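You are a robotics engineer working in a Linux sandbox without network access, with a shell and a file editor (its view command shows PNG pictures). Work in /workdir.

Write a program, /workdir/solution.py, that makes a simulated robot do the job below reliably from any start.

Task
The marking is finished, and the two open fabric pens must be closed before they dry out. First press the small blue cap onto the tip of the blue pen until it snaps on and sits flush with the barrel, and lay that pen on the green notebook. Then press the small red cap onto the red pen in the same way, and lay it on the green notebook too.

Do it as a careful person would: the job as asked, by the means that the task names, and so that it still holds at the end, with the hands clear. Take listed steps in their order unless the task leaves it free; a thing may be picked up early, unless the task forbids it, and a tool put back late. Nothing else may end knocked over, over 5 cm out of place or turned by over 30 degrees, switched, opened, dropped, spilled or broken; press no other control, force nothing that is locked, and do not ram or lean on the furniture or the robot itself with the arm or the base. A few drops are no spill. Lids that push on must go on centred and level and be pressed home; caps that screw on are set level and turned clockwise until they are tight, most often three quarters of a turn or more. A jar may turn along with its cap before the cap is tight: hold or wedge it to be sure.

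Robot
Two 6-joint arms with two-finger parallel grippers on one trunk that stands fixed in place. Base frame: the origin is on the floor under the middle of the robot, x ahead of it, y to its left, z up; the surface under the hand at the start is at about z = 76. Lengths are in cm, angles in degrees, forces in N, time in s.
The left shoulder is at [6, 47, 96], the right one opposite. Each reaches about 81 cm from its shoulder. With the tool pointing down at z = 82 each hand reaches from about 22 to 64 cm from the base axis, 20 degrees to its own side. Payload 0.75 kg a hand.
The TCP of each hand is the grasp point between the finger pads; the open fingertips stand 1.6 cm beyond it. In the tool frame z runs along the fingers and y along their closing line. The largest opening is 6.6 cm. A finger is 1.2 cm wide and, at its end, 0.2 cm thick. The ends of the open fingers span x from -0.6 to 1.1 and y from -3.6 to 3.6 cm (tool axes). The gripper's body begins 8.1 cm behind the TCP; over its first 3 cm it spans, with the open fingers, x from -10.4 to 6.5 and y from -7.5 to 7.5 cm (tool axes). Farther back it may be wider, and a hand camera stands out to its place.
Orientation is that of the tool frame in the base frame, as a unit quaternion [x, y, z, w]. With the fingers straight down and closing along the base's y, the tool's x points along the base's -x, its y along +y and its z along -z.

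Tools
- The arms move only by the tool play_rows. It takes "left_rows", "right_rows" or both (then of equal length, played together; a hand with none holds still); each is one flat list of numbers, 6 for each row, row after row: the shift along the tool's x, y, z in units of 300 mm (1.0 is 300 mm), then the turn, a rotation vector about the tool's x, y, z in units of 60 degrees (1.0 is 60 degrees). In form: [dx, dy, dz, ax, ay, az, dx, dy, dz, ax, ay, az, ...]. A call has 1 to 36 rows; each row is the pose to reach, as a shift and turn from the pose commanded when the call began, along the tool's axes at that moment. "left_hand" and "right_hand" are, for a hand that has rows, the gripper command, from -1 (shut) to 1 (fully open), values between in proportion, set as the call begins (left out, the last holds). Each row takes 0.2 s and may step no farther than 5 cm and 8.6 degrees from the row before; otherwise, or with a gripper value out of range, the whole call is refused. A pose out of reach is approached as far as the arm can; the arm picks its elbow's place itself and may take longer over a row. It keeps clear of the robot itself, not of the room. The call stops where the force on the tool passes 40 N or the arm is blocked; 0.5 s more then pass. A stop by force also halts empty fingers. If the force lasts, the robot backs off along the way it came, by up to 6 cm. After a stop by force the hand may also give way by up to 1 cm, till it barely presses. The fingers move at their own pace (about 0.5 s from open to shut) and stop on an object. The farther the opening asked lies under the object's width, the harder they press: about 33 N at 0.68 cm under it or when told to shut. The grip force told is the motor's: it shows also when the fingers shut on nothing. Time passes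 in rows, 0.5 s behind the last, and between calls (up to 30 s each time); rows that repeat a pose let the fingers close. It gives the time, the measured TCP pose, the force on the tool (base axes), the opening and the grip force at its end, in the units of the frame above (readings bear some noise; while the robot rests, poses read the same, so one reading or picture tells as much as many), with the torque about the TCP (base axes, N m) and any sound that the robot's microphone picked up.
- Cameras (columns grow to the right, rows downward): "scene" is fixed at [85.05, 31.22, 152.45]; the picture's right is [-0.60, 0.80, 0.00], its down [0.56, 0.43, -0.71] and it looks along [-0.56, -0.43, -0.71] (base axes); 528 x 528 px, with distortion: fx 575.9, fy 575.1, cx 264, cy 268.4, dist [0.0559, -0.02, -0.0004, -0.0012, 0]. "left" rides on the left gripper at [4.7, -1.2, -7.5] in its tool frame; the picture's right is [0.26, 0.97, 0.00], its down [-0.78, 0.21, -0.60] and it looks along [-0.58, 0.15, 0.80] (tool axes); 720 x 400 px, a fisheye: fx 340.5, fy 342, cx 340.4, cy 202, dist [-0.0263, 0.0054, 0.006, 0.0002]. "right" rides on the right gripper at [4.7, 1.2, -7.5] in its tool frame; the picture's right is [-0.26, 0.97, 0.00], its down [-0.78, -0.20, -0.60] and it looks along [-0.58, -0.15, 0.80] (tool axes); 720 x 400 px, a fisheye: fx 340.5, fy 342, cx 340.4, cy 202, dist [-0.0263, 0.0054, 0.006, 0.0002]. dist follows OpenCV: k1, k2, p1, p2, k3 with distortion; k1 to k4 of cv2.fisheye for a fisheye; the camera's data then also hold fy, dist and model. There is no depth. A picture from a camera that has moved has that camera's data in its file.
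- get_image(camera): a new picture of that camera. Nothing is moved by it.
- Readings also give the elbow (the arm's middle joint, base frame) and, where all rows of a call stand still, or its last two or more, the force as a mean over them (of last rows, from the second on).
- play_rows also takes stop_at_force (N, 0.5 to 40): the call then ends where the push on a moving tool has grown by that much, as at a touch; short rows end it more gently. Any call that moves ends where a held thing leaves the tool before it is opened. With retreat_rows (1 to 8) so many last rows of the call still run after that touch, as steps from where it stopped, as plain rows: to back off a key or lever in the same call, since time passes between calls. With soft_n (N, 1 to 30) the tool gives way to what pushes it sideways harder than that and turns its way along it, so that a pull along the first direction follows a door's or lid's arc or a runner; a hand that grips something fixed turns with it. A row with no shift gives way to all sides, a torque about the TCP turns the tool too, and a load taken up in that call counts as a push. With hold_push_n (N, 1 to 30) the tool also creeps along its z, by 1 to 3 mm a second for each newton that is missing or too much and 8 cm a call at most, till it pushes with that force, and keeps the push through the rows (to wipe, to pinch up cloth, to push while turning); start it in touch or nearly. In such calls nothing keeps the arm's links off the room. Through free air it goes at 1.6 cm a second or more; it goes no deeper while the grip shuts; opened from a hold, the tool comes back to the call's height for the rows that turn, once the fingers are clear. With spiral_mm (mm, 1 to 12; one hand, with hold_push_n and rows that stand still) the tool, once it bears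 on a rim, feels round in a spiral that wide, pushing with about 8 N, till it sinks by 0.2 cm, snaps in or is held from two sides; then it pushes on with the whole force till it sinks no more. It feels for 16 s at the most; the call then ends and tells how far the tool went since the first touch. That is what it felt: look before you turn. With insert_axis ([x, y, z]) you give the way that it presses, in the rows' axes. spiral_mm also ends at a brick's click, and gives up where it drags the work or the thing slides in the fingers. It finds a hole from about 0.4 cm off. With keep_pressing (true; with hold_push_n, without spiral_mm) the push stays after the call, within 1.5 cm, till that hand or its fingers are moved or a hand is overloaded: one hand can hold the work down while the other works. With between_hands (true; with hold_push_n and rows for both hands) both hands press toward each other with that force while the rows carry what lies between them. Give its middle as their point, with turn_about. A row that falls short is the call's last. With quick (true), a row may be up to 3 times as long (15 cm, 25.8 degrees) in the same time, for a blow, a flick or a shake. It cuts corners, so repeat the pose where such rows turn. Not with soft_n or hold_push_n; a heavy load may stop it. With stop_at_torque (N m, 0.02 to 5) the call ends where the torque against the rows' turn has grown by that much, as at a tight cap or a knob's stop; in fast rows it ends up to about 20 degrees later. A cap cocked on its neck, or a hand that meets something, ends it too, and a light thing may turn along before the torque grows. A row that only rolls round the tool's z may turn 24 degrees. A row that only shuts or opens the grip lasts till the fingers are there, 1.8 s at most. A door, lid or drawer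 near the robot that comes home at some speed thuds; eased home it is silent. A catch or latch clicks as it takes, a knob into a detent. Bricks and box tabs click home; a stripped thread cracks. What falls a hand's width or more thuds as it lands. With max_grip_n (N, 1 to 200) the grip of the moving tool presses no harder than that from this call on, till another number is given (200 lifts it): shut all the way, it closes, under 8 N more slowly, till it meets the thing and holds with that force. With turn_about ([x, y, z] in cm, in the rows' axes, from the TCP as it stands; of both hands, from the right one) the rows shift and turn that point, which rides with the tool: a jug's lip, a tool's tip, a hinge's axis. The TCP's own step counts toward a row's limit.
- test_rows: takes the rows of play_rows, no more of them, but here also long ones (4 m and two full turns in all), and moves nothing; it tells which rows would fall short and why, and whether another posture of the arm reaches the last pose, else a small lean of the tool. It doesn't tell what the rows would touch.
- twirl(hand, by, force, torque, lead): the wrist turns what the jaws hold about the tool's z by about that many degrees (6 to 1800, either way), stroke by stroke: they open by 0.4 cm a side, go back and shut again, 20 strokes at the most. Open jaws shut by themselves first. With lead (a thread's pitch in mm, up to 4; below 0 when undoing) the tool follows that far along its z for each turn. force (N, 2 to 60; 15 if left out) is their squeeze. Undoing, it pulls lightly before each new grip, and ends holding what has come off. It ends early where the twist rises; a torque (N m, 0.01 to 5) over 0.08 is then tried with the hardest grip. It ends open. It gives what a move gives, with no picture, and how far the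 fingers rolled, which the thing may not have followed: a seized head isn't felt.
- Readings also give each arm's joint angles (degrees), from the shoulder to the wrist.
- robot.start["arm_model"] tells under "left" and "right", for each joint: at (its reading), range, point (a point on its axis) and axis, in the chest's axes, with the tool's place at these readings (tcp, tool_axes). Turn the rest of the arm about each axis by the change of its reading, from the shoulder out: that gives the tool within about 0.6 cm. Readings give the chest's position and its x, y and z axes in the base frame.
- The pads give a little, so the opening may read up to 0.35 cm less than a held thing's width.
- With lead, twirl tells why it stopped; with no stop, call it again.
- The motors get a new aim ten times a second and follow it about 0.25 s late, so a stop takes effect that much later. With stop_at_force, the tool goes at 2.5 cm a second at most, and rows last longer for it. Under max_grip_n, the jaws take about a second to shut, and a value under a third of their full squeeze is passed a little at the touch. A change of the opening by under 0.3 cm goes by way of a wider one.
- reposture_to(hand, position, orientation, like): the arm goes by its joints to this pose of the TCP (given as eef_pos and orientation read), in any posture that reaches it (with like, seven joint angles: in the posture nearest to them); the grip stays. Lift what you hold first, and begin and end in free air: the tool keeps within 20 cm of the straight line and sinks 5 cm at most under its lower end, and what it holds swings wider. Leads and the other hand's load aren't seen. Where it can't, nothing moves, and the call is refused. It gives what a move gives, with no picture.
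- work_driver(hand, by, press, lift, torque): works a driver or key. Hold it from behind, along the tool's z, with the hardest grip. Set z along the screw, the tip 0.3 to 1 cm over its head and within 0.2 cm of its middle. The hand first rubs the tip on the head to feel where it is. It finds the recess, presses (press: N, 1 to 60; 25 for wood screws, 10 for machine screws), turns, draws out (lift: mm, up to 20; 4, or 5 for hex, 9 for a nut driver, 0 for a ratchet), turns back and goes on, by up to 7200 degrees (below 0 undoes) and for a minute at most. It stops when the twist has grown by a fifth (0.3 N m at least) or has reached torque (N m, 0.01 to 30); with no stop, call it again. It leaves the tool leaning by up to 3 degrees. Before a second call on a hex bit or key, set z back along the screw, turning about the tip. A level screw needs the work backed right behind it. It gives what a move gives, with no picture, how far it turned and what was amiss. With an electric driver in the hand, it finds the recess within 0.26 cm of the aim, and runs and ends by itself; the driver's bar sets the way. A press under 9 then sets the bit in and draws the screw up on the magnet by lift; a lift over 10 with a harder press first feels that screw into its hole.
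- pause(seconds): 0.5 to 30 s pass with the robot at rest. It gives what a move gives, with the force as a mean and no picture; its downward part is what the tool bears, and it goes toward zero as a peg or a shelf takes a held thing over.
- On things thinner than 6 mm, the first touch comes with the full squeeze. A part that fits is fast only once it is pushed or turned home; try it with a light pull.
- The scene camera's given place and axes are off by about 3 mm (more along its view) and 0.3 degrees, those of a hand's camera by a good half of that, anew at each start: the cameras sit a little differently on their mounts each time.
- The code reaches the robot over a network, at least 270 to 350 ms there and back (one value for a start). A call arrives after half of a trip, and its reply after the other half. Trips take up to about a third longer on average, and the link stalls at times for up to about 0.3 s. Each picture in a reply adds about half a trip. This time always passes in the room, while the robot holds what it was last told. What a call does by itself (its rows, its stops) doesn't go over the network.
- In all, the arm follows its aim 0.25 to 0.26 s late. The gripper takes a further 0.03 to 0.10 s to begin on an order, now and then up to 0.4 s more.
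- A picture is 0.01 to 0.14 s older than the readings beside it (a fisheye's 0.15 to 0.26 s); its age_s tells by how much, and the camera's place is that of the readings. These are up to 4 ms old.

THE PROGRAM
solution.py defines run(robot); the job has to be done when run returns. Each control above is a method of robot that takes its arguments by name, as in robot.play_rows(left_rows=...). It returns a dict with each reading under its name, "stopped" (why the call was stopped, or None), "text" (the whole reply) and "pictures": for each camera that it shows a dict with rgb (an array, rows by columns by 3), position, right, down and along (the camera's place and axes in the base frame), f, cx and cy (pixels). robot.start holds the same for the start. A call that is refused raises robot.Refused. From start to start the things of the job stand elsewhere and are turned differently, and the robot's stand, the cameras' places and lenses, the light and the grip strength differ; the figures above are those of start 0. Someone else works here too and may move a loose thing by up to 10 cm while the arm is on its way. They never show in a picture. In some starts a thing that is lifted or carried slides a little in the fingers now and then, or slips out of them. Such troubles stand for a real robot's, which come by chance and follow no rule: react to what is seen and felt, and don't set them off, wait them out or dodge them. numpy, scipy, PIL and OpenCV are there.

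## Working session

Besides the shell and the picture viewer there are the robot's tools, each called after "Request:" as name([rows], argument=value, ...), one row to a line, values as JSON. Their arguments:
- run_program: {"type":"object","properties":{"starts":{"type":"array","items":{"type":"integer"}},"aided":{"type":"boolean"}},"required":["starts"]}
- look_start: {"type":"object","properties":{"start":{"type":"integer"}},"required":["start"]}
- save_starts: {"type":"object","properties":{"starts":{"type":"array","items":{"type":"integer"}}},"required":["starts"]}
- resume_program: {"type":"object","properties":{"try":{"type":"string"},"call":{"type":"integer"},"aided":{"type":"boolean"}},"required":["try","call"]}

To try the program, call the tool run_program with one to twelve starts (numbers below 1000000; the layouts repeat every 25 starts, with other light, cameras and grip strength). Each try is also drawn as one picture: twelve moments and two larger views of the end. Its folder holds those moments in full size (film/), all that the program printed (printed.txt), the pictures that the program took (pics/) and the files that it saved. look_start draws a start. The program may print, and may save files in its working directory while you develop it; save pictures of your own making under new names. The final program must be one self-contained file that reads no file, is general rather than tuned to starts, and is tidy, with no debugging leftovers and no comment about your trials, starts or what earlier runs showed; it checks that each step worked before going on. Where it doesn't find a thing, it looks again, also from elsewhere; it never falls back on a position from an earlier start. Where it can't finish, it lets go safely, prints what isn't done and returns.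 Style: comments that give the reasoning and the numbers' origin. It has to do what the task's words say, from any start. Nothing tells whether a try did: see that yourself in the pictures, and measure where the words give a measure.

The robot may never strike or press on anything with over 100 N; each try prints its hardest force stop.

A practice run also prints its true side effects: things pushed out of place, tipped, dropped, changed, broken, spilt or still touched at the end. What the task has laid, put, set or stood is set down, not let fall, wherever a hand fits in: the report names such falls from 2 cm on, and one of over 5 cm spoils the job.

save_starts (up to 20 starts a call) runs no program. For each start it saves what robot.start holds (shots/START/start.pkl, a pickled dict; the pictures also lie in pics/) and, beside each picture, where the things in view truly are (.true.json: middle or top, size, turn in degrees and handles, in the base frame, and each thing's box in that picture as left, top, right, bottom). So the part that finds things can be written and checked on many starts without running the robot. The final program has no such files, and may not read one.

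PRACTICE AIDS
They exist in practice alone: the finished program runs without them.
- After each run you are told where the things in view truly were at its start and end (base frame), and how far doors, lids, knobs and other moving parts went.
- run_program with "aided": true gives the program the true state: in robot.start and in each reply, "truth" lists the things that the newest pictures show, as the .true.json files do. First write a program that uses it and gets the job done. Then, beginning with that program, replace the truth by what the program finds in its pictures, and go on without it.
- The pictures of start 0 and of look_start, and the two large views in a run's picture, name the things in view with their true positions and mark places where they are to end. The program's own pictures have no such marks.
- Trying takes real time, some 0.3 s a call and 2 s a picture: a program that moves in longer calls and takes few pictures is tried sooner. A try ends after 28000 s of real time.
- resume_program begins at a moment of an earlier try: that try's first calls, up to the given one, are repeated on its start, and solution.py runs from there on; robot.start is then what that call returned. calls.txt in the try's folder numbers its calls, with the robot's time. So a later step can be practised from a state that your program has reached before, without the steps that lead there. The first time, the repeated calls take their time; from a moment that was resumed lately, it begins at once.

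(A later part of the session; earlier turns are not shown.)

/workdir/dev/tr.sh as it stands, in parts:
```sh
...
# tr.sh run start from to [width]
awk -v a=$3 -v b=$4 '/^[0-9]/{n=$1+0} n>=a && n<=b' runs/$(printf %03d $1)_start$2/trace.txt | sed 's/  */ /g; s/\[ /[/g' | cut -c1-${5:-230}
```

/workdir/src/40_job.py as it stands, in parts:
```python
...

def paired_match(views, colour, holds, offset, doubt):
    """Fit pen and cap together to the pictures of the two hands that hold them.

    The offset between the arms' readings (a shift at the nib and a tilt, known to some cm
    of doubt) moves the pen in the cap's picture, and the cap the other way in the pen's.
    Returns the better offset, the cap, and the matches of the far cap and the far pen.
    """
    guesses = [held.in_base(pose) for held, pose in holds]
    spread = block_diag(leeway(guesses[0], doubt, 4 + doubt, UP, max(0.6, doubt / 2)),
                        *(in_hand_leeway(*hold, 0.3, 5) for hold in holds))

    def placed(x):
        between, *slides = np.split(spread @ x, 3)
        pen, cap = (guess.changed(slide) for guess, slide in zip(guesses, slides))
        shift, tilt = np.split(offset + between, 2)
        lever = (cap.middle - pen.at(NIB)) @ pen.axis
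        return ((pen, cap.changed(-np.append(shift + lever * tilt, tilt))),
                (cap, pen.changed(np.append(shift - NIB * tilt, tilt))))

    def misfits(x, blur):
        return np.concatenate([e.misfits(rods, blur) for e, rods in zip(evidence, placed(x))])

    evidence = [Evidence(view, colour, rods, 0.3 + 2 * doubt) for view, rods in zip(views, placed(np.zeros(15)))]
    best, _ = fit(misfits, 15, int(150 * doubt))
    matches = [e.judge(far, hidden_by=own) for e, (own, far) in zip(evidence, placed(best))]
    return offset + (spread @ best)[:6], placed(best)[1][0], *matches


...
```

```bash
cd /workdir; for s in 1 36; do echo == $s; grep "Trying\|grip right cap\| press \|set_down right\|resting_rods.*blue cap.* 14 " runs/023_start$s/trace.txt | sed 's/  */ /g; s/resting_rods view[0-9]* blue cap \[[^]]*\] 14/rr/' | cut -c1-150 | head -44; done
```

```text
== 1
21 36s rr -> [cap[37.14 -1.32 77.72][-0.02 -0. 1. ]] 
25 44s grip right cap[37.07 -1.54 77.67][-0.03 -0.01 1. ] -> None held cap[0.5 0. 1.4][-0.33 0. -0.95] w1.17
Trying again: the right hand has lost what it held.
35 65s rr -> [cap[35.3 -1.21 76.51][0.39 0.92 0. ]] 
46 83s grip right cap[35.19 -1.36 76.7 ][-0.39 -0.92 -0. ] -> None held cap[-0.2 0. 0.97][-0.96 0. -0.27] w1.15
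Trying again: the cap has to be gripped anew.
68 113s rr -> [cap[35.2 -1.91 76.48][0.25 0.97 0. ]] 
80 132s grip right cap[35.09 -1.66 76.77][-0.25 -0.97 0.01] -> None held cap[0.21 0. 0.77][-1. 0. -0.02] w1.15
104 176s press left right [-0.05 -0.06 1. ] 1.45 -> False 
Trying again: the nib has not gone into the cap.
129 228s press left right [-0.05 -0.08 1. ] 1.07 -> False 
Trying again: the nib has not gone into the cap.
194 344s rr -> [cap[35.19 -2.52 76.45][0.01 1. 0. ]] 
206 364s grip right cap[34.98 -2.39 76.74][ 0. -1. 0.01] -> None held cap[-0.01 0. 0.82][-1. 0. -0.02] w1.17
230 409s press left right [-0.05 -0.06 1. ] 1.18 -> False 
Trying again: the nib has not gone into the cap.
255 455s rr -> [cap[35.24 -2.55 76.45][-0. 1. 0.]] 
268 476s grip right cap[35.16 -2.47 76.79][ 0.01 -1. 0.01] -> None held cap[-0.16 0. 0.78][-1. 0. -0.02] w1.15
303 538s press left right [-0.03 -0.02 1. ] 1.15 -> True 
321 569s grip right capped[35.25 -0.6 95.54][0.31 0.21 0.93] -> None held capped[-1.69 0. 1.31][-0.94 0. 0.35] w0.9
349 613s resting_rods view349 blue capped [45.77 -3.89 78.53] 14 -> [capped[45.44 -4.02 77.35][-0.15 0.99 0.02]] 
371 653s grip right cap[31.05 -1.46 77.59][-0.03 -0.02 1. ] -> None held cap[0.44 0. 1.41][-0.32 0. -0.95] w1.15
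Trying again: the right hand has lost what it held.
392 693s grip right cap[31.98 -1. 76.71][-0.46 -0.89 0.01] -> None held cap[0.02 0. 0.88][-1. 0. -0.02] w1.15
425 749s press left right [-0.05 -0.1 0.99] 1.44 -> True 
443 781s grip right capped[34.95 -0.44 95.61][0.31 0.2 0.93] -> None held capped[-1.44 0. 1.3 ][-0.94 0. 0.35] w0.9
473 826s resting_rods view473 blue capped [45.44 -4.02 77.35] 14 -> [capped[45.42 -3.98 77.36][-0.15 0.99 0.02]] 
== 36
21 34s rr -> [cap[42.22 -0.58 77.81][-0.01 -0.01 1. ]] 
26 44s grip right cap[41.66 -0.71 77.68][-0.01 -0.03 1. ] -> None held cap[0.59 0. 1.4 ][-0.31 0. -0.95] w1.15
Trying again: the right hand has lost what it held.
36 68s rr -> [cap[42.31 -1.22 76.55][-0.44 0.9 0. ]] 
50 91s grip right cap[42.05 -1.1 76.51][ 0.45 -0.89 -0. ] -> None held cap[0.03 0. 0.98][-0.91 0. -0.42] w1.18
Trying again: the cap has to be gripped anew.
76 124s rr -> [cap[42.11 -1.4 76.56][ 0.26 -0.97 0. ]] 
89 144s grip right cap[42.04 -1.51 76.77][ 0.26 -0.96 0. ] -> None held cap[-0.04 0. 0.84][-0.96 0. -0.27] w1.18
Trying again: the cap has to be gripped anew.
151 242s rr -> [cap[42.09 -2.03 77.02][ 0.25 -0.97 -0. ]] 
163 261s grip right cap[42.07 -1.94 77.19][ 0.26 -0.97 -0.01] -> None held cap[0.23 0. 0.49][-0.97 0. -0.25] w1.18
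Trying again: the cap has to be gripped anew.
184 288s rr -> [cap[41.83 -3.07 76.9 ][-0.26 0.97 0. ]] 
197 308s grip right cap[41.87 -2.68 77.18][ 0.26 -0.97 -0. ] -> None held cap[0.11 0. 0.49][-0.99 0. -0.17] w1.18
219 348s press left right [ 0.03 -0.13 0.99] 1.29 -> False 
Trying again: the nib has not gone into the cap.
244 396s press left right [ 0.03 -0.13 0.99] 1.35 -> False 
Trying again: the nib has not gone into the cap.
304 502s rr -> [cap[41.71 -3.73 76.85][ 0.25 -0.97 0. ]] 
316 522s grip right cap[41.62 -3.37 77.2 ][ 0.27 -0.96 0. ] -> None held cap[0.29 0. 0.47][-0.98 0. -0.18] w1.18
344 571s press left right [ 0.03 -0.15 0.99] 1.34 -> False 
Trying again: the nib has not gone into the cap.
372 625s press left right [ 0.03 -0.15 0.99] 1.24 -> False 
Trying again: the nib has not gone into the cap.
431 729s rr -> [cap[41.62 -4.38 77.12][ 0.26 -0.97 0.01]] 
444 750s grip right cap[41.6 -4.14 77.33][ 0.27 -0.96 0.01] -> None held cap[0.32 0. 0.34][-1. 0. -0.1] w1.18
465 786s press left right [ 0.01 -0.14 0.99] 0.99 -> False 
Trying again: the nib has not gone into the cap.
488 830s rr -> [cap[41.55 -4.62 76.72][-0.87 0.49 -0. ]] 
501 850s grip right cap[40.95 -4.17 77.06][ 0.86 -0.51 0.01] -> None held cap[0.18 0. 0.51][-1. 0. -0.01] w1.18
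535 906s press left right [ 0.02 -0.07 1. ] 1.40 -> True 
553 937s grip right capped[35.32 -0.06 95.68][0.34 0.19 0.92] -> None held capped[-1.66 0. 1.37][-0.94 0. 0.35] w0.91
578 976s resting_rods view578 blue capped [ 46.64 -17.81 78.15] 14 -> [capped[ 46.38 -17.44 77.1 ][-0.58 0.81 0.01]] 
604 1027s grip right cap[35.58 -0.58 77.67][-0.01 -0.04 1. ] -> None held cap[0.56 0. 1.43][-0.31 0. -0.95] w1.18
Trying again: the right hand has lost what it held.
626 1066s grip right cap[28.4 2.74 76.68][ 0.87 -0.49 0.01] -> None held cap[0.01 0. 0.97][-1. 0. -0.] w1.18
653 1113s press left right [ 0.04 -0.11 0.99] 1.92 -> True 
671 1144s grip right capped[34.84 -0.01 95.56][0.36 0.18 0.92] -> None held capped[-1.55 0. 1.17][-0.94 0. 0.35] w0.91
697 1184s resting_rods view697 blue capped [ 46.38 -17.44 77.1 ] 14 -> [capped[ 46.42 -17.48 77.13][-0.58 0.81 0.01]] 
```

```bash
cd /workdir && grep "Trying\|grip .* held\| press \|paired" runs/023_start5/trace.txt | sed 's/  */ /g; s/paired_match/pm/; s/\(grip [a-z]*\) .* held/\1/' | cut -c1-150 | head -60; python3 dev/press.py '023_start5'
```

```text
14 24s grip right pen[-0.21 0. 2.32][-0.69 0. 0.73] w0.9
32 57s grip left pen[2.61 0. 0.78][-1. 0. 0.01] w0.89
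46 85s grip right cap[0.67 0. 1.59][-0.31 0. -0.95] w1.15
Trying again: the right hand has lost what it held.
66 116s grip right cap[0.11 0. 0.81][-1. 0. -0.] w1.14
75 136s pm 2.40 -> [ 3.61 4.3 -0.49 -0.02 -0.06 0. ] a0.94 f0.34 a0.63 f0.57 OFF [ -7.37 -11.65 -0.2 ] gap -0.87 ang [ 0.87 -8.18 -0.21]
78 142s pm 1.40 -> [ 1.13 1.48 0.06 -0.06 0.04 -0. ] a0.00 f0.00 a0.97 f0.78 OFF [-0.94 -1.57 0.06] gap 1.86 ang [ 4. -6.15 0.44]
81 147s pm 1.40 -> [ 2.48 3.31 0.39 -0.14 -0.02 0. ] a0.80 f0.05 a0.96 f0.92 OFF [-0.87 -1.27 -0.12] gap 1.56 ang [9.8 0.8 0.69]
84 152s pm 1.40 -> [ 3.13 3.95 0.5 -0.04 0.06 -0. ] a0.00 f0.00 a0.98 f0.91 OFF [-0.19 -0.09 -0. ] gap 1.72 ang [ 1.76 -7.49 0.33]
87 158s pm 1.40 -> [ 0.74 -1.55 -0.35 -0.04 0.09 -0. ] a0.00 f0.00 a0.00 f0.00 OFF [-0.99 -1.59 0.19] gap 2.86 ang [ 3.77 -10.37 0.95]
Trying again: the cap would not line up with the pen.
98 186s pm 2.40 -> [ 3.56 4.42 0.84 0.02 -0.07 0. ] a0.71 f0.26 a0.97 f0.63 OFF [ -7.71 -11.27 -0.06] gap -2.63 ang [-3. -6.15 -0.43]
101 192s pm 1.40 -> [ 4.37 5.31 0.66 -0.06 0.06 -0. ] a0.00 f0.00 a0.96 f0.83 OFF [-0.84 -1.69 0.13] gap 2.06 ang [ 4.06 -7.25 0.59]
104 198s pm 1.40 -> [ 2.56 3.14 0.41 -0.14 0. 0. ] a0.89 f0.13 a0.92 f0.85 OFF [-0.1 -1.89 0.13] gap 1.79 ang [11.19 -1.88 0.96]
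107 204s pm 1.40 -> [ 1.32 1.22 0.05 -0.03 0.08 -0. ] a0.00 f0.00 a0.80 f0.87 OFF [-0.57 -2.17 0.32] gap 2.00 ang [ 3.51 -10.39 0.93]
110 209s pm 1.40 -> [ 0.01 -0.22 -0.07 -0.01 0.08 -0. ] a0.00 f0.00 a0.97 f0.90 OFF [-0.82 -2.5 0.3 ] gap 1.59 ang [ 0.97 -8.29 0.5 ]
Trying again: the cap would not line up with the pen.
144 268s grip right pen[-1.24 0. 1.71][-0.82 0. 0.57] w0.9
180 326s grip right pen[-0.58 0. 2.2 ][-0.82 0. 0.58] w0.89
200 360s grip left pen[2.41 0. 0.5 ][-1. 0. 0.02] w0.73
219 393s grip right cap[0.05 0. 0.95][-1. 0. -0.] w1.16
228 413s pm 2.40 -> [ 3.35 3.46 -0.45 0.05 -0.13 0. ] a0.94 f0.64 a0.76 f0.68 OFF [ -7.08 -10.58 -0.46] gap -0.61 ang [-1.81 -0.57 -0.09]
231 419s pm 0.40 -> [ 3.29 3.59 0.24 0.03 -0.05 0. ] a0.00 f0.00 a0.99 f0.94 OFF [-0.34 -0.02 -0.01] gap 0.05 ang [0.98 0.14 0.01]
234 424s pm 1.40 -> [ 2.23 2.69 -0.01 -0.04 -0.09 0. ] a0.97 f0.23 a0.97 f0.90 OFF [0.73 1.26 0.13] gap 1.14 ang [3.54 3.28 0.24]
237 430s pm 0.40 -> [ 2.22 2.63 0.12 -0.02 -0.08 0. ] a0.97 f0.28 a0.99 f0.96 OFF [ 0.04 -0.14 -0. ] gap 1.10 ang [-1.13 -0.04 -0.07]
251 450s press left right [-0.05 -0.04 1. ] 1.10 -> True 
272 485s grip right capped[-1.16 0. 1.12][-0.94 0. 0.34] w0.8
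313 551s grip right pen[-0.76 0. 2.25][-0.87 0. 0.49] w0.89
332 584s grip left pen[2.19 0. 0.52][-1. 0. 0.01] w0.66
344 608s grip right cap[0.79 0. 1.44][-0.32 0. -0.95] w1.13
Trying again: the right hand has lost what it held.
366 645s grip right cap[0.13 0. 0.56][-1. 0. -0.] w1.16
376 670s pm 2.40 -> [ 3.14 3.45 -0.76 0.01 -0.15 0. ] a0.92 f0.65 a0.80 f0.69 OFF [ -7.12 -10.63 -1.23] gap 0.24 ang [-0.69 2.91 0.14]
379 676s pm 0.40 -> [ 2.4 2.8 0.1 -0.07 -0.17 0. ] a0.92 f0.22 a1.00 f1.00 OFF [0.51 0.59 0.14] gap -0.25 ang [7.4 8.87 0.82]
382 680s pm 0.40 -> [ 2.15 2.56 0.13 -0.04 -0.17 0. ] a0.92 f0.40 a1.00 f0.98 OFF [0.22 0.19 0.04] gap 1.28 ang [-2.45 -1.23 -0.45]
386 688s pm 0.40 -> [ 2.03 2.54 -0.05 -0.03 -0.15 0. ] a0.96 f0.46 a0.99 f0.99 OFF [0.09 0.09 0.02] gap 1.39 ang [-2.27 -1.51 -0.38]
393 697s press left right [-0.06 -0.11 0.99] 1.39 -> False 
Trying again: the nib has not gone into the cap.
427 754s grip right cap[-0.08 0. 0.88][-1. 0. -0.01] w0.98
437 779s pm 2.40 -> [ 3.87 4.77 0.31 0.01 -0.1 0. ] a0.68 f0.54 a0.97 f0.57 OFF [ -7.84 -11.88 -0.79] gap -1.28 ang [-1.61 -1.02 -0.14]
440 785s pm 1.40 -> [ 2.6 3.51 0.07 -0.14 -0.05 -0. ] a0.90 f0.52 a0.98 f0.91 OFF [0.81 0.04 0.13] gap 1.42 ang [10.61 5.14 0.63]
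443 791s pm 0.40 -> [ 2.46 3.69 0.49 -0.21 -0.13 -0. ] a0.90 f0.48 a0.99 f0.97 OFF [-0.23 0.06 -0.04] gap 0.86 ang [2.67 8.52 1.03]
447 798s pm 0.40 -> [ 2.57 3.69 0.85 -0.24 -0.2 -0. ] a0.89 f0.46 a0.97 f0.98 OFF [-0.25 -0.05 -0.07] gap 0.99 ang [2.77 5.09 1.35]
450 802s pm 0.40 -> [ 2.61 3.5 0.93 -0.18 -0.21 -0. ] a0.93 f0.43 a0.96 f0.99 OFF [ 0.17 -0.01 0.03] gap 1.12 ang [-2.38 -0.26 -0.6 ]
453 807s pm 0.40 -> [ 2.69 3.51 0.89 -0.17 -0.21 -0. ] a0.93 f0.44 a0.99 f0.99 OFF [-0.03 0.09 0.01] gap 1.46 ang [-1.72 -1.33 -0.63]
476 862s press left right [-0.19 -0.18 0.97] 1.46 RAISED Setback('the cap did not snap on')
Trying again: the cap did not snap on.
488 889s pm 2.40 -> [ 3.82 4.77 0.32 -0. -0.09 0. ] a0.74 f0.49 a0.97 f0.59 OFF [ -7.61 -11.53 -0.87] gap -1.13 ang [-1.01 -0.78 -0.1 ]
491 895s pm 1.40 -> [ 2.74 3.84 0.21 -0.2 -0.07 -0. ] a0.88 f0.48 a0.98 f0.91 OFF [ 0.63 -0.11 0.13] gap 1.63 ang [13.57 7.47 1.33]
495 903s pm 0.40 -> [ 2.43 3.56 0.58 -0.19 -0.15 -0. ] a0.91 f0.43 a0.98 f0.98 OFF [0.05 0.41 0.08] gap 0.62 ang [-2.09 5.41 0.16]
498 908s pm 0.40 -> [ 2.51 3.61 0.67 -0.21 -0.19 -0. ] a0.94 f0.47 a0.98 f0.99 OFF [-0.07 -0.13 -0.04] gap 1.30 ang [2.46 4.15 1.11]
502 915s pm 0.40 -> [ 2.52 3.52 0.83 -0.18 -0.2 0. ] a0.93 f0.45 a0.97 f1.00 OFF [ 0.15 -0. 0.03] gap 1.09 ang [-1.52 0.45 -0.24]
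524 966s press left right [-0.19 -0.19 0.96] 1.09 RAISED Setback('the cap did not snap on')
Trying again: the cap did not snap on.
561 1028s grip right pen[-1.36 0. 1.63][-0.82 0. 0.57] w0.88
594 1082s grip right pen[-0.69 0. 2.24][-0.87 0. 0.5 ] w0.89
612 1113s grip left pen[2.37 0. 0.43][-1. 0. 0.02] w0.65
631 1146s grip right cap[0.15 0. 0.91][-1. 0. -0.] w1.16
640 1167s pm 2.40 -> [ 3.22 3.42 -0.11 0.04 -0.16 0. ] a0.89 f0.80 a0.82 f0.69 OFF [ -7.19 -10.66 -1.19] gap -0.23 ang [-1.32 5.16 0.26]
643 1173s pm 0.40 -> [ 2.49 2.87 0.34 -0.08 -0.18 0. ] a0.98 f0.44 a1.00 f0.99 OFF [0.58 0.64 0.16] gap -0.01 ang [6.83 5.83 0.92]
023_5 249 snap 2.66/2.2 H [ 0.4  0.5 -1.4] [-0.8  1.8 -0.2] P [ 0.4  0.4 -5.2] [-0.1  2.   1.4] F 0.5 5.3 0.71 32.6 [ 0.04 -0.14 -0. ] gap 1.10 ang [-1.13 -0.04 -0.07]
023_5 393      0.29/1.8 H [ 0.1  0.1 -0.6] [-0.4  0.7 -0.3] P [ 0.2  0.2 -2.3] [0.  0.9 1.5] F 0.4 12.2 0.66 32.9 [0.09 0.09 0.02] gap 1.39 ang [-2.27 -1.51 -0.38]
023_5 476      2.15/7.9 H [-0.   0.4 -2.1] [-0.2  2.2  0.1] P [ 1.1  0.9 -5.5] [-0.3 -0.  -1.1] F -3.4 -11.6 0.65 33.0 [-0.03 0.09 0.01] gap 1.46 ang [-1.72 -1.33 -0.63]
023_5 524      2.19/7.7 H [ 0.   0.3 -2. ] [-0.3  2.4  0.1] P [ 0.9  1.  -5.1] [-0.3 -0.3 -0.9] F -3.1 -11.2 0.65 33.4 [ 0.15 -0. 0.03] gap 1.09 ang [-1.52 0.45 -0.24]
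023_5 670      3.03/7.9 H [-0.   0.2 -2.2] [-0.2  2.5  0.3] P [ 0.6  0.8 -6.2] [ 0.  -0.4 -1. ] F -3.4 -11.3 0.65 33.5 [0.09 0.02 0.01] gap 1.07 ang [-1.17 -0.65 -0.23]
023_5 702      0.27/1.6 H [ 0.1  0.1 -0.5] [-0.3  0.7 -0.1] P [ 0.3  0.3 -1.8] [0.1 0.7 1.4] F 0.3 11.3 0.65 33.8 [-0.11 -0.09 -0.02] gap 1.11 ang [1.2 2.53 0.35]
023_5 773 snap 2.90/2.0 H [ 0.3  0.4 -1.3] [-0.6  1.8 -0.2] P [ 0.2  0.4 -5.3] [0.3 1.4 0.9] F -0.7 5.0 0.64 33.2 [ 0.01 -0.08 -0. ] gap 1.09 ang [-0.76 0.67 0.01]
```

```bash
cd /workdir && wc -l src/*.py && cat src/10_head.py src/20_vision.py
```

```text
  127 src/10_head.py
  305 src/20_vision.py
  256 src/30_arm.py
  631 src/40_job.py
 1319 total
"""Cap the blue and then the red fabric pen and lay each on the green notebook.

One hand takes the pen and holds it tip up; the other sets the cap on from above
and presses until the snap is heard, then takes the barrel and lays the pen down.

The hands truly lie millimetres and degrees from where they are read, but that
offset hardly changes over a short way. So every fine move aims at what the
hand's own camera has just measured, and the readings only steer the last bit.
Lengths are in cm and angles in degrees.
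"""
from collections import namedtuple
from contextlib import suppress
from itertools import cycle, product

import cv2
import numpy as np
from numpy.linalg import norm
from scipy import ndimage
from scipy.linalg import block_diag
from scipy.spatial.transform import Rotation

TABLE = 76.0              # height of the work surface, from the robot's description
BOOK_TOP = TABLE + 1.35   # the notebook is 21 x 15.5 x 1.35
BOOK_SIZE = np.array([21.0, 15.5])
X, Y, UP = np.eye(3)
# Where a barrel sits in the fingers: in line with the middle of their tapered tips
# (x = -0.1 to 0.8 in the pictures) and a little over its radius behind them (z = 1.6).
PADS = np.array([0.35, 0.0, 0.9])

# Pens and caps are bodies of revolution, given as convex parts, each a list of
# (place along the axis, radius) as measured in close-ups. The axis runs from
# tail to tip, and in a cap from its mouth to its closed end.
NIB, SHOULDER, CAP_HALF, CAP_RADIUS = 6.75, 4.1, 1.7, 0.65
CAPPED_MIDDLE = (SHOULDER + 2 * CAP_HALF - NIB) / 2
BARREL = [(-NIB, 0.4), (-6.55, 0.55), (SHOULDER, 0.55)]
SHAPES = {
    "pen": [BARREL, [(3.0, 0.4), (5.5, 0.4), (6.25, 0.12)], [(5.5, 0.1), (NIB, 0.08)]],
    "cap": [[(-CAP_HALF, CAP_RADIUS), (CAP_HALF, CAP_RADIUS)]],
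    "capped": [BARREL, [(SHOULDER, CAP_RADIUS), (SHOULDER + 2 * CAP_HALF, CAP_RADIUS)]],
}
MOUTH = [(-CAP_HALF, CAP_RADIUS)]


class Setback(Exception):
    """A step did not work; the job goes on from what the hands now hold."""


class Stop(Setback):
    """The robot itself has ended a move, as at a knock."""


class Shortfall(Setback):
    """An arm could not take a pose on its way."""


# ---------------------------------------------------------------- geometry

def unit(v):
    return np.asarray(v, float) / norm(v)


def flat(v):
    """The horizontal part of a vector."""
    return np.array([v[0], v[1], 0.0])


def across(v, axis):
    """The part of v at right angles to a unit axis."""
    return v - axis * (v @ axis)


def turn(vector):
    return Rotation.from_rotvec(vector, degrees=True).as_matrix()


def turn_vector(matrix):
    return Rotation.from_matrix(matrix).as_rotvec(degrees=True)


def axes(first, second):
    """Right-handed axes (as columns): the first as given, the second as near as can be."""
    first = unit(first)
    second = unit(across(np.asarray(second, float), first))
    return np.column_stack([first, second, np.cross(first, second)])


class Pose(namedtuple("Pose", "p R")):
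    """A tool's place and axes."""

    def shifted(self, by):
        return Pose(self.p + by, self.R)

    def turned(self, by, about):
        return Pose(about + by @ (self.p - about), by @ self.R)

    def backed(self, by):
        return self.shifted(-by * self.R[:, 2])


class Rod(namedtuple("Rod", "kind middle axis")):
    """A pen, a cap or a capped pen, in the base frame or in a tool's frame."""

    def at(self, place):
        return self.middle + place * self.axis

    def in_tool(self, pose):
        return Rod(self.kind, pose.R.T @ (self.middle - pose.p), pose.R.T @ self.axis)

    def in_base(self, pose):
        return Rod(self.kind, pose.p + pose.R @ self.middle, pose.R @ self.axis)

    def changed(self, change):
        return Rod(self.kind, self.middle + change[:3], unit(self.axis + change[3:]))

    def reversed(self):
        return Rod(self.kind, self.at(2 * CAPPED_MIDDLE * (self.kind == "capped")), -self.axis)

    def spine(self):
        """Points along the axis from end to end."""
        parts = SHAPES[self.kind]
        return np.linspace(self.at(parts[0][0][0]), self.at(parts[-1][-1][0]), 15)

    @property
    def stands(self):
        return abs(self.axis[2]) > 0.65


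# ------------------------------------------------------------------ seeing

# A pixel has a colour if that channel exceeds both others by a share of itself
# plus a floor for the grain, or by the ceiling (pale, glossy spots). Red needs
# the largest share because the room is warm in tone; glare bleaches the notebook.
COLOURS = {"red": (0, 0.28, 4, 55), "green": (1, 0.04, 9, 20), "blue": (2, 0.2, 4, 40)}

# How well a rod explains a picture: the share of the colour near it that lies inside
# its silhouette, the share of the silhouette that has that colour, and the fit's cost.
Match = namedtuple("Match", "rod agrees filled cost")


def peak(image, size):
    return ndimage.maximum_filter(image, size)


def closed(mask, size):
    brush = cv2.getStructuringElement(cv2.MORPH_ELLIPSE, (size, size))
    return cv2.morphologyEx(mask.astype(np.uint8), cv2.MORPH_CLOSE, brush) > 0


def pure_red(rgb, excess):
    """Where red has as much blue in it as green, judged against the picture's greys.

    As a share of the red's excess, crimson cloth has 0.15 or more blue over, wood 0.45 under.
    """
    _, green, blue = np.moveaxis(rgb + 1, 2, 0)
    top = rgb.max(axis=2)
    grey = (np.ptp(rgb, axis=2) < 0.35 * top) & (top > 25) & (top < 230)
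    cast = np.quantile(np.append((blue / green)[grey], 1), 0.8)   # most greys here are warm
    tint = blue / cast - green
    return ndimage.binary_opening((tint > -0.45 * excess) & (tint < 0.12 * excess))


class View:
    """A picture with its camera."""

    def __init__(self, picture):
        self.rgb = np.asarray(picture["rgb"])
        self.eye = np.array(picture["position"], float)
        self.R = axes(picture["right"], picture["down"])
        self.f = picture["f"]
        self.K = np.array([[self.f, 0, picture["cx"]],
                           [0, picture.get("fy", self.f), picture["cy"]], [0, 0, 1.0]])
        self.dist = np.array(picture.get("dist", np.zeros(5)), float)
        self.lens = cv2.fisheye if picture.get("model") == "fisheye" else cv2
        self.masks = {}

    def project(self, points):
        local = (np.reshape(points, (-1, 3)) - self.eye) @ self.R
        none = np.zeros(3)
        return self.lens.projectPoints(local[:, None], none, none, self.K, self.dist)[0][:, 0]

    def rays(self, pixels):
        pixels = np.array(pixels, float).reshape(-1, 1, 2)
        plane = self.lens.undistortPoints(pixels, self.K, self.dist)[:, 0]
        rays = np.column_stack([plane, np.ones(len(plane))]) @ self.R.T
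        return rays / norm(rays, axis=1, keepdims=True)

    def at_height(self, pixels, z):
        rays = self.rays(pixels)
        return self.eye + rays * ((z - self.eye[2]) / np.minimum(rays[:, 2:], -0.05))

    def mask(self, colour):
        if colour not in self.masks:
            channel, share, floor, ceiling = COLOURS[colour]
            rgb = cv2.GaussianBlur(self.rgb.astype(np.float32), (0, 0), 0.9)
            excess = rgb[..., channel] - np.delete(rgb, channel, axis=2).max(axis=2)
            mask = excess > np.minimum(share * rgb[..., channel] + floor, ceiling)
            if colour == "red":
                mask &= pure_red(rgb, excess)
            if colour == "green":   # the notebook is bright, its glow on the fingers dim
                mask &= rgb[..., channel] > 90
            # A blurred edge truly lies where the colour has fallen to about half.
            mask &= excess > 0.5 * peak(excess, 5)
            # A pen's glow on the fingers has a fifth of its colour beside it, a twelfth farther off.
            mask &= excess > np.maximum(0.22 * peak(excess, 61), 0.1 * peak(excess, 241))
            mask = closed(mask, 5)
            if self.lens is cv2.fisheye and colour != "green":
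                # Close by, a rod's width tells its depth, so all of it has to count: the blue
                # that pales toward the edges, and glints and lettering up to 21 pixels wide.
                bright = rgb.max(axis=2) > 70
                if colour == "blue":
                    pale, near = bright & (excess > np.maximum(6, peak(excess, 3) / 2)), peak(mask, 15)
                    bluish_wall = peak(ndimage.binary_opening(pale & ~near), 17)
                    mask |= pale & near & ~bluish_wall
                mask |= bright & ndimage.binary_fill_holes(closed(mask, 21))
            self.masks[colour] = mask.astype(np.uint8)
        return self.masks[colour]

    def shows(self, colour, point):
        """Whether the picture has a colour at a point in space."""
        return ndimage.map_coordinates(self.mask(colour), self.project(point).T[::-1], order=0)[0] > 0

    def outlines(self, colour):
        """The border pixels of each patch of a colour."""
        found = cv2.findContours(self.mask(colour), cv2.RETR_EXTERNAL, cv2.CHAIN_APPROX_NONE)[0]
        return [outline[:, 0] for outline in found if cv2.contourArea(outline) >= 12]


SUPPORT_ANGLES = np.radians(np.linspace(-90, 90, 13))


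def clearance(eye, rays, rod, parts=None):
    """By how many cm each ray misses the rod, or some parts of it (a hit: below 0).

    Seen along a ray, each ring of the rod is an ellipse and a convex part is their
    hull; the distance to a hull is the largest one over its supporting lines.
    """
    offset = eye - rod.middle
    cos = rays @ rod.axis
    sin = np.sqrt(np.maximum(1 - cos ** 2, 1e-6))
    beside = np.abs(rays @ np.cross(rod.axis, offset)) / sin
    along = (offset @ rod.axis - cos * (rays @ offset)) / sin
    c, s = np.cos(SUPPORT_ANGLES)[:, None], np.sin(SUPPORT_ANGLES)[:, None]
    ray_reach = c * beside + s * along
    ring_shift, ring_reach = s * sin, np.sqrt(c ** 2 + (s * cos) ** 2)

    def to_part(part):
        reach = np.max([place * ring_shift + radius * ring_reach for place, radius in part], axis=0)
        return (ray_reach - reach).max(axis=0)

    return np.min([to_part(part) for part in parts or SHAPES[rod.kind]], axis=0)


class Evidence:
    """What the pixels within some reach of one or two guessed rods say about them."""

    # The cost of a square cm of colour left outside the silhouette, where being off the
    # guess by one sigma costs 1: clear edges then win, faint ones leave the guess alone.
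    TRUST = 30

    def __init__(self, view, colour, guesses, reach):
        spines = np.vstack([rod.spine() for rod in guesses])
        pixel_size = np.zeros(view.rgb.shape[:2], np.float32)   # in cm, where a rod may be
        for centre, size in zip(view.project(spines), norm(spines - view.eye, axis=1) / view.f):
            centre = np.clip(centre, -2000, 2000).astype(int).tolist()
            cv2.circle(pixel_size, centre, int((reach + 0.8) / size), float(size), -1)
        pixel_size[0, 0] = size   # never none
        # An even scatter (the R2 pattern) of 6000 pixels stands for them all.
        row, column = np.nonzero(pixel_size)
        share = min(1.0, 6000 / len(row))
        chosen = (0.7549 * row + 0.5698 * column) % 1 < share
        pixels = row[chosen], column[chosen]
        self.eye, self.rays = view.eye, view.rays(np.column_stack(pixels[::-1]))
        self.pixel = pixel_size[pixels]
        self.coloured = view.mask(colour)[pixels] > 0
        self.cover = (view.mask("green")[pixels] > 0) | (view.rgb[pixels][:, 1] > 225)
        bright = np.clip((view.rgb[pixels].max(axis=1) - 50.0) / 60, 0, 1)
        # Two layers: the silhouette, and a cap's mouth, which shows as a black disc. Other
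        # colours say less than the rod's own (fingers, glints), and dark ones least (shadow).
        self.wanted = np.array([self.coloured, ~self.coloured & (bright == 0)], float)
        weights = [np.where(self.coloured, 1.0, 0.15 + 0.35 * bright), np.where(self.coloured, 0.4, 0.25)]
        self.weights = self.pixel * np.sqrt(np.array(weights) * self.TRUST / share)
        self.known = {}

    def misses(self, rod):
        """Each ray's clearance from a rod and from its mouth; a fit asks for many twice."""
        key = rod.kind, *rod.middle, *rod.axis
            self.known[key] = misses = np.full(self.wanted.shape, np.inf)
            misses[0] = clearance(self.eye, self.rays, rod)
            if rod.kind == "cap" and (self.eye - rod.at(-CAP_HALF)) @ rod.axis < 0:
                misses[1] = clearance(self.eye, self.rays, rod, [MOUTH])

    def misfits(self, rods, blur):
        """Each pixel's weighted error, for silhouettes with an edge blurred by some cm."""
        # Masks come out half a pixel too wide, and the heavier weight inside would push
        # the edge out by about a third of the blur.
        misses = np.min([self.misses(rod) for rod in rods], axis=0) - self.pixel / 2
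        inside = 0.5 - 0.5 * np.tanh(misses / np.maximum(blur, self.pixel) - 0.3)
        return (self.weights * (inside - self.wanted)).ravel()

    def judge(self, rod, cost=0.0, hidden_by=None):
        miss = self.misses(rod)[0]
        if hidden_by:
            miss = np.where(self.misses(hidden_by)[0] < 0.05, np.inf, miss)
        near, on, inside = (np.sum(self.coloured & (miss < by)) for by in (1, 0.05 + self.pixel, 0))
        return Match(rod, on / (1 + near), inside / (1 + np.sum(miss < 0)), cost)

    def on_cover(self, rod):
        """Whether all round the rod is the notebook's green, or its white lettering and glare."""
        ring = np.abs(self.misses(rod)[0] - 0.6) < 0.3
        return np.sum(self.cover & ring) > 0.75 * np.sum(ring)


def leeway(rod, shift, tilt, normal=UP, shift_normal=None, tilt_normal=None):
    """How far a guess may be off (one sigma), with other figures along a normal if given.

    The six rows are the changes of the rod's middle and axis for five parameters.
    """
    along = np.outer(normal, normal)
    spread = np.zeros((6, 5))
    spread[:3, :3] = shift * (np.eye(3) - along) + (shift_normal or shift) * along
    sideways = axes(rod.axis, np.eye(3)[np.argmin(np.abs(rod.axis))])[:, 1:]
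    tilts = tilt * (np.eye(3) - along) + (tilt_normal or tilt) * along
    spread[3:, 3:] = np.radians(tilts) @ sideways
    return spread


def fit(misfits, count, probes):
    """The parameters (each expected at 0, sigma 1) with the least misfit, and its cost.

    The first five are also started from the best two of so many random probes.
    """
    def cost(x, blur):
        return np.sum(misfits(x, blur) ** 2) + x @ x

    def refine(x, blurs):
        for blur in blurs:
            misfit = misfits(x, blur)
            slope = np.array([misfits(x + d, blur) - misfit for d in 0.005 * np.eye(count)]) / 0.005
            # Against a sharp mask, Gauss-Newton steps come out half as long again.
            x = x - np.linalg.solve(1.6 * slope @ slope.T + np.eye(count), slope @ misfit + x)
        return x

    scatter = np.random.default_rng(0).normal(size=(probes, count)) * (np.arange(count) < 5)
    tries = [np.zeros(count)] + sorted(scatter, key=lambda x: cost(x, 0.3))[:2]
    best = min((refine(x, (0.3, 0.2, 0.15, 0.12, 0.1)) for x in tries), key=lambda x: cost(x, 0.1))
    best = refine(best, (0.1, 0.07, 0.07, 0.05, 0.05, 0.04, 0.04))
    return best, cost(best, 0.04)


def locate(evidence, guess, spread, probes=0):
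    """Find a rod within the leeway of a guess."""
    best, cost = fit(lambda x, blur: evidence.misfits([guess.changed(spread @ x)], blur), 5, probes)
    return evidence.judge(guess.changed(spread @ best), cost)


def triangulated(rods, eyes):
    """One rod from two sightings: each gives the plane through its eye and the axis."""
    normals = [np.cross(rod.axis, rod.middle - eye) for rod, eye in zip(rods, eyes)]
    axis = unit(np.cross(*normals))
    axis *= np.sign(axis @ rods[0].axis)
    ray = rods[0].at(NIB) - eyes[0]
    nib = eyes[0] + ray * ((eyes[1] - eyes[0]) @ normals[1]) / (ray @ normals[1])
    return Rod(rods[0].kind, nib - NIB * axis, axis)


def resting_match(view, colour, kind, outline, ground=TABLE):
    """The resting rod of a kind that best explains a patch; or None."""
    points = view.at_height(outline, ground + 0.55)
    way = np.linalg.svd(points - points.mean(axis=0), full_matrices=False)[2][0]
    spans = (points - points.mean(axis=0)) @ np.column_stack([way, np.cross(way, UP)])
    length, width = np.ptp(spans, axis=0)
    middle = points.mean(axis=0) + way * (spans[:, 0].max() - length / 2)
    # Seen from aside, a standing cap covers up to 9 of the table behind it.
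    if not (0.6 < width < 3.5 and (1 < length < 9 if kind == "cap" else 10 < length < 19)):
        return None
    guesses = [Rod(kind, middle, way), Rod(kind, middle, -way)]
    evidence = Evidence(view, colour, guesses[:1], 1.5)
    if ground == TABLE and evidence.on_cover(guesses[0]):
        return resting_match(view, colour, kind, outline, BOOK_TOP)
    if kind == "cap":
        guesses.append(Rod(kind, view.at_height(outline.mean(axis=0), ground + CAP_HALF)[0], UP))
    # Height and level are known but for the camera's own error.
    matches = [locate(evidence, guess, leeway(guess, 1.0, 3 if guess.stands else 15, UP, 0.4, 3))
               for guess in guesses]
    # From afar, a standing cap looks like one that lies pointing away; it is the likelier.
    return min(matches, key=lambda match: match.cost - 3 * match.rod.stands)


def resting_rods(view, colour, kind, near, reach):
    """The rods of a colour and kind that rest within reach of a point, the nearest first."""
    matches = [resting_match(view, colour, kind, outline) for outline in view.outlines(colour)]
    rods = [m.rod for m in matches if m and m.agrees > 0.85 and m.filled > 0.6]
    rods.sort(key=lambda rod: norm(rod.middle - near))
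    return [rod for rod in rods if norm(rod.middle - near) < reach]


class Book(namedtuple("Book", "middle R size area")):
    """The rectangle round the area that has been seen of the notebook, its long side first."""

    @classmethod
    def around(cls, points):
        area = cv2.contourArea(cv2.convexHull(points[:, :2].astype(np.float32)))

        def boxed(yaw):
            R = turn(yaw * UP)
            low, high = (points @ R).min(axis=0), (points @ R).max(axis=0)
            return cls(R @ (low + high) / 2, R, (high - low)[:2], area)

        def waste(book):
            # Three corners fit two equal boxes; the one along the diagonal is too long.
            return np.prod(book.size + 3 * np.maximum(book.size - BOOK_SIZE, 0))

        return min(map(boxed, range(0, 180, 2)), key=waste)

    @property
    def whole(self):
        """Whether all four corners have been seen; its sides make it look 0.8 larger."""
        return np.abs(self.size - BOOK_SIZE - 0.8).max() < 2 and self.area > 0.8 * np.prod(self.size)

    def margins(self, points):
        """How far inside the edge each point lies."""
        return (BOOK_SIZE / 2 - np.abs((points - self.middle) @ self.R)[:, :2]).min(axis=1)


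def green_points(view):
    """The border of all green on the table; the notebook's sides show below its top."""
    patches = [view.at_height(outline, BOOK_TOP - 0.5) for outline in view.outlines("green")]
    patches = [p for p in patches if np.ptp(p, axis=0).max() > 3 and np.abs(p).max() < 110]
    return np.vstack(patches + [np.empty((0, 3))])
```

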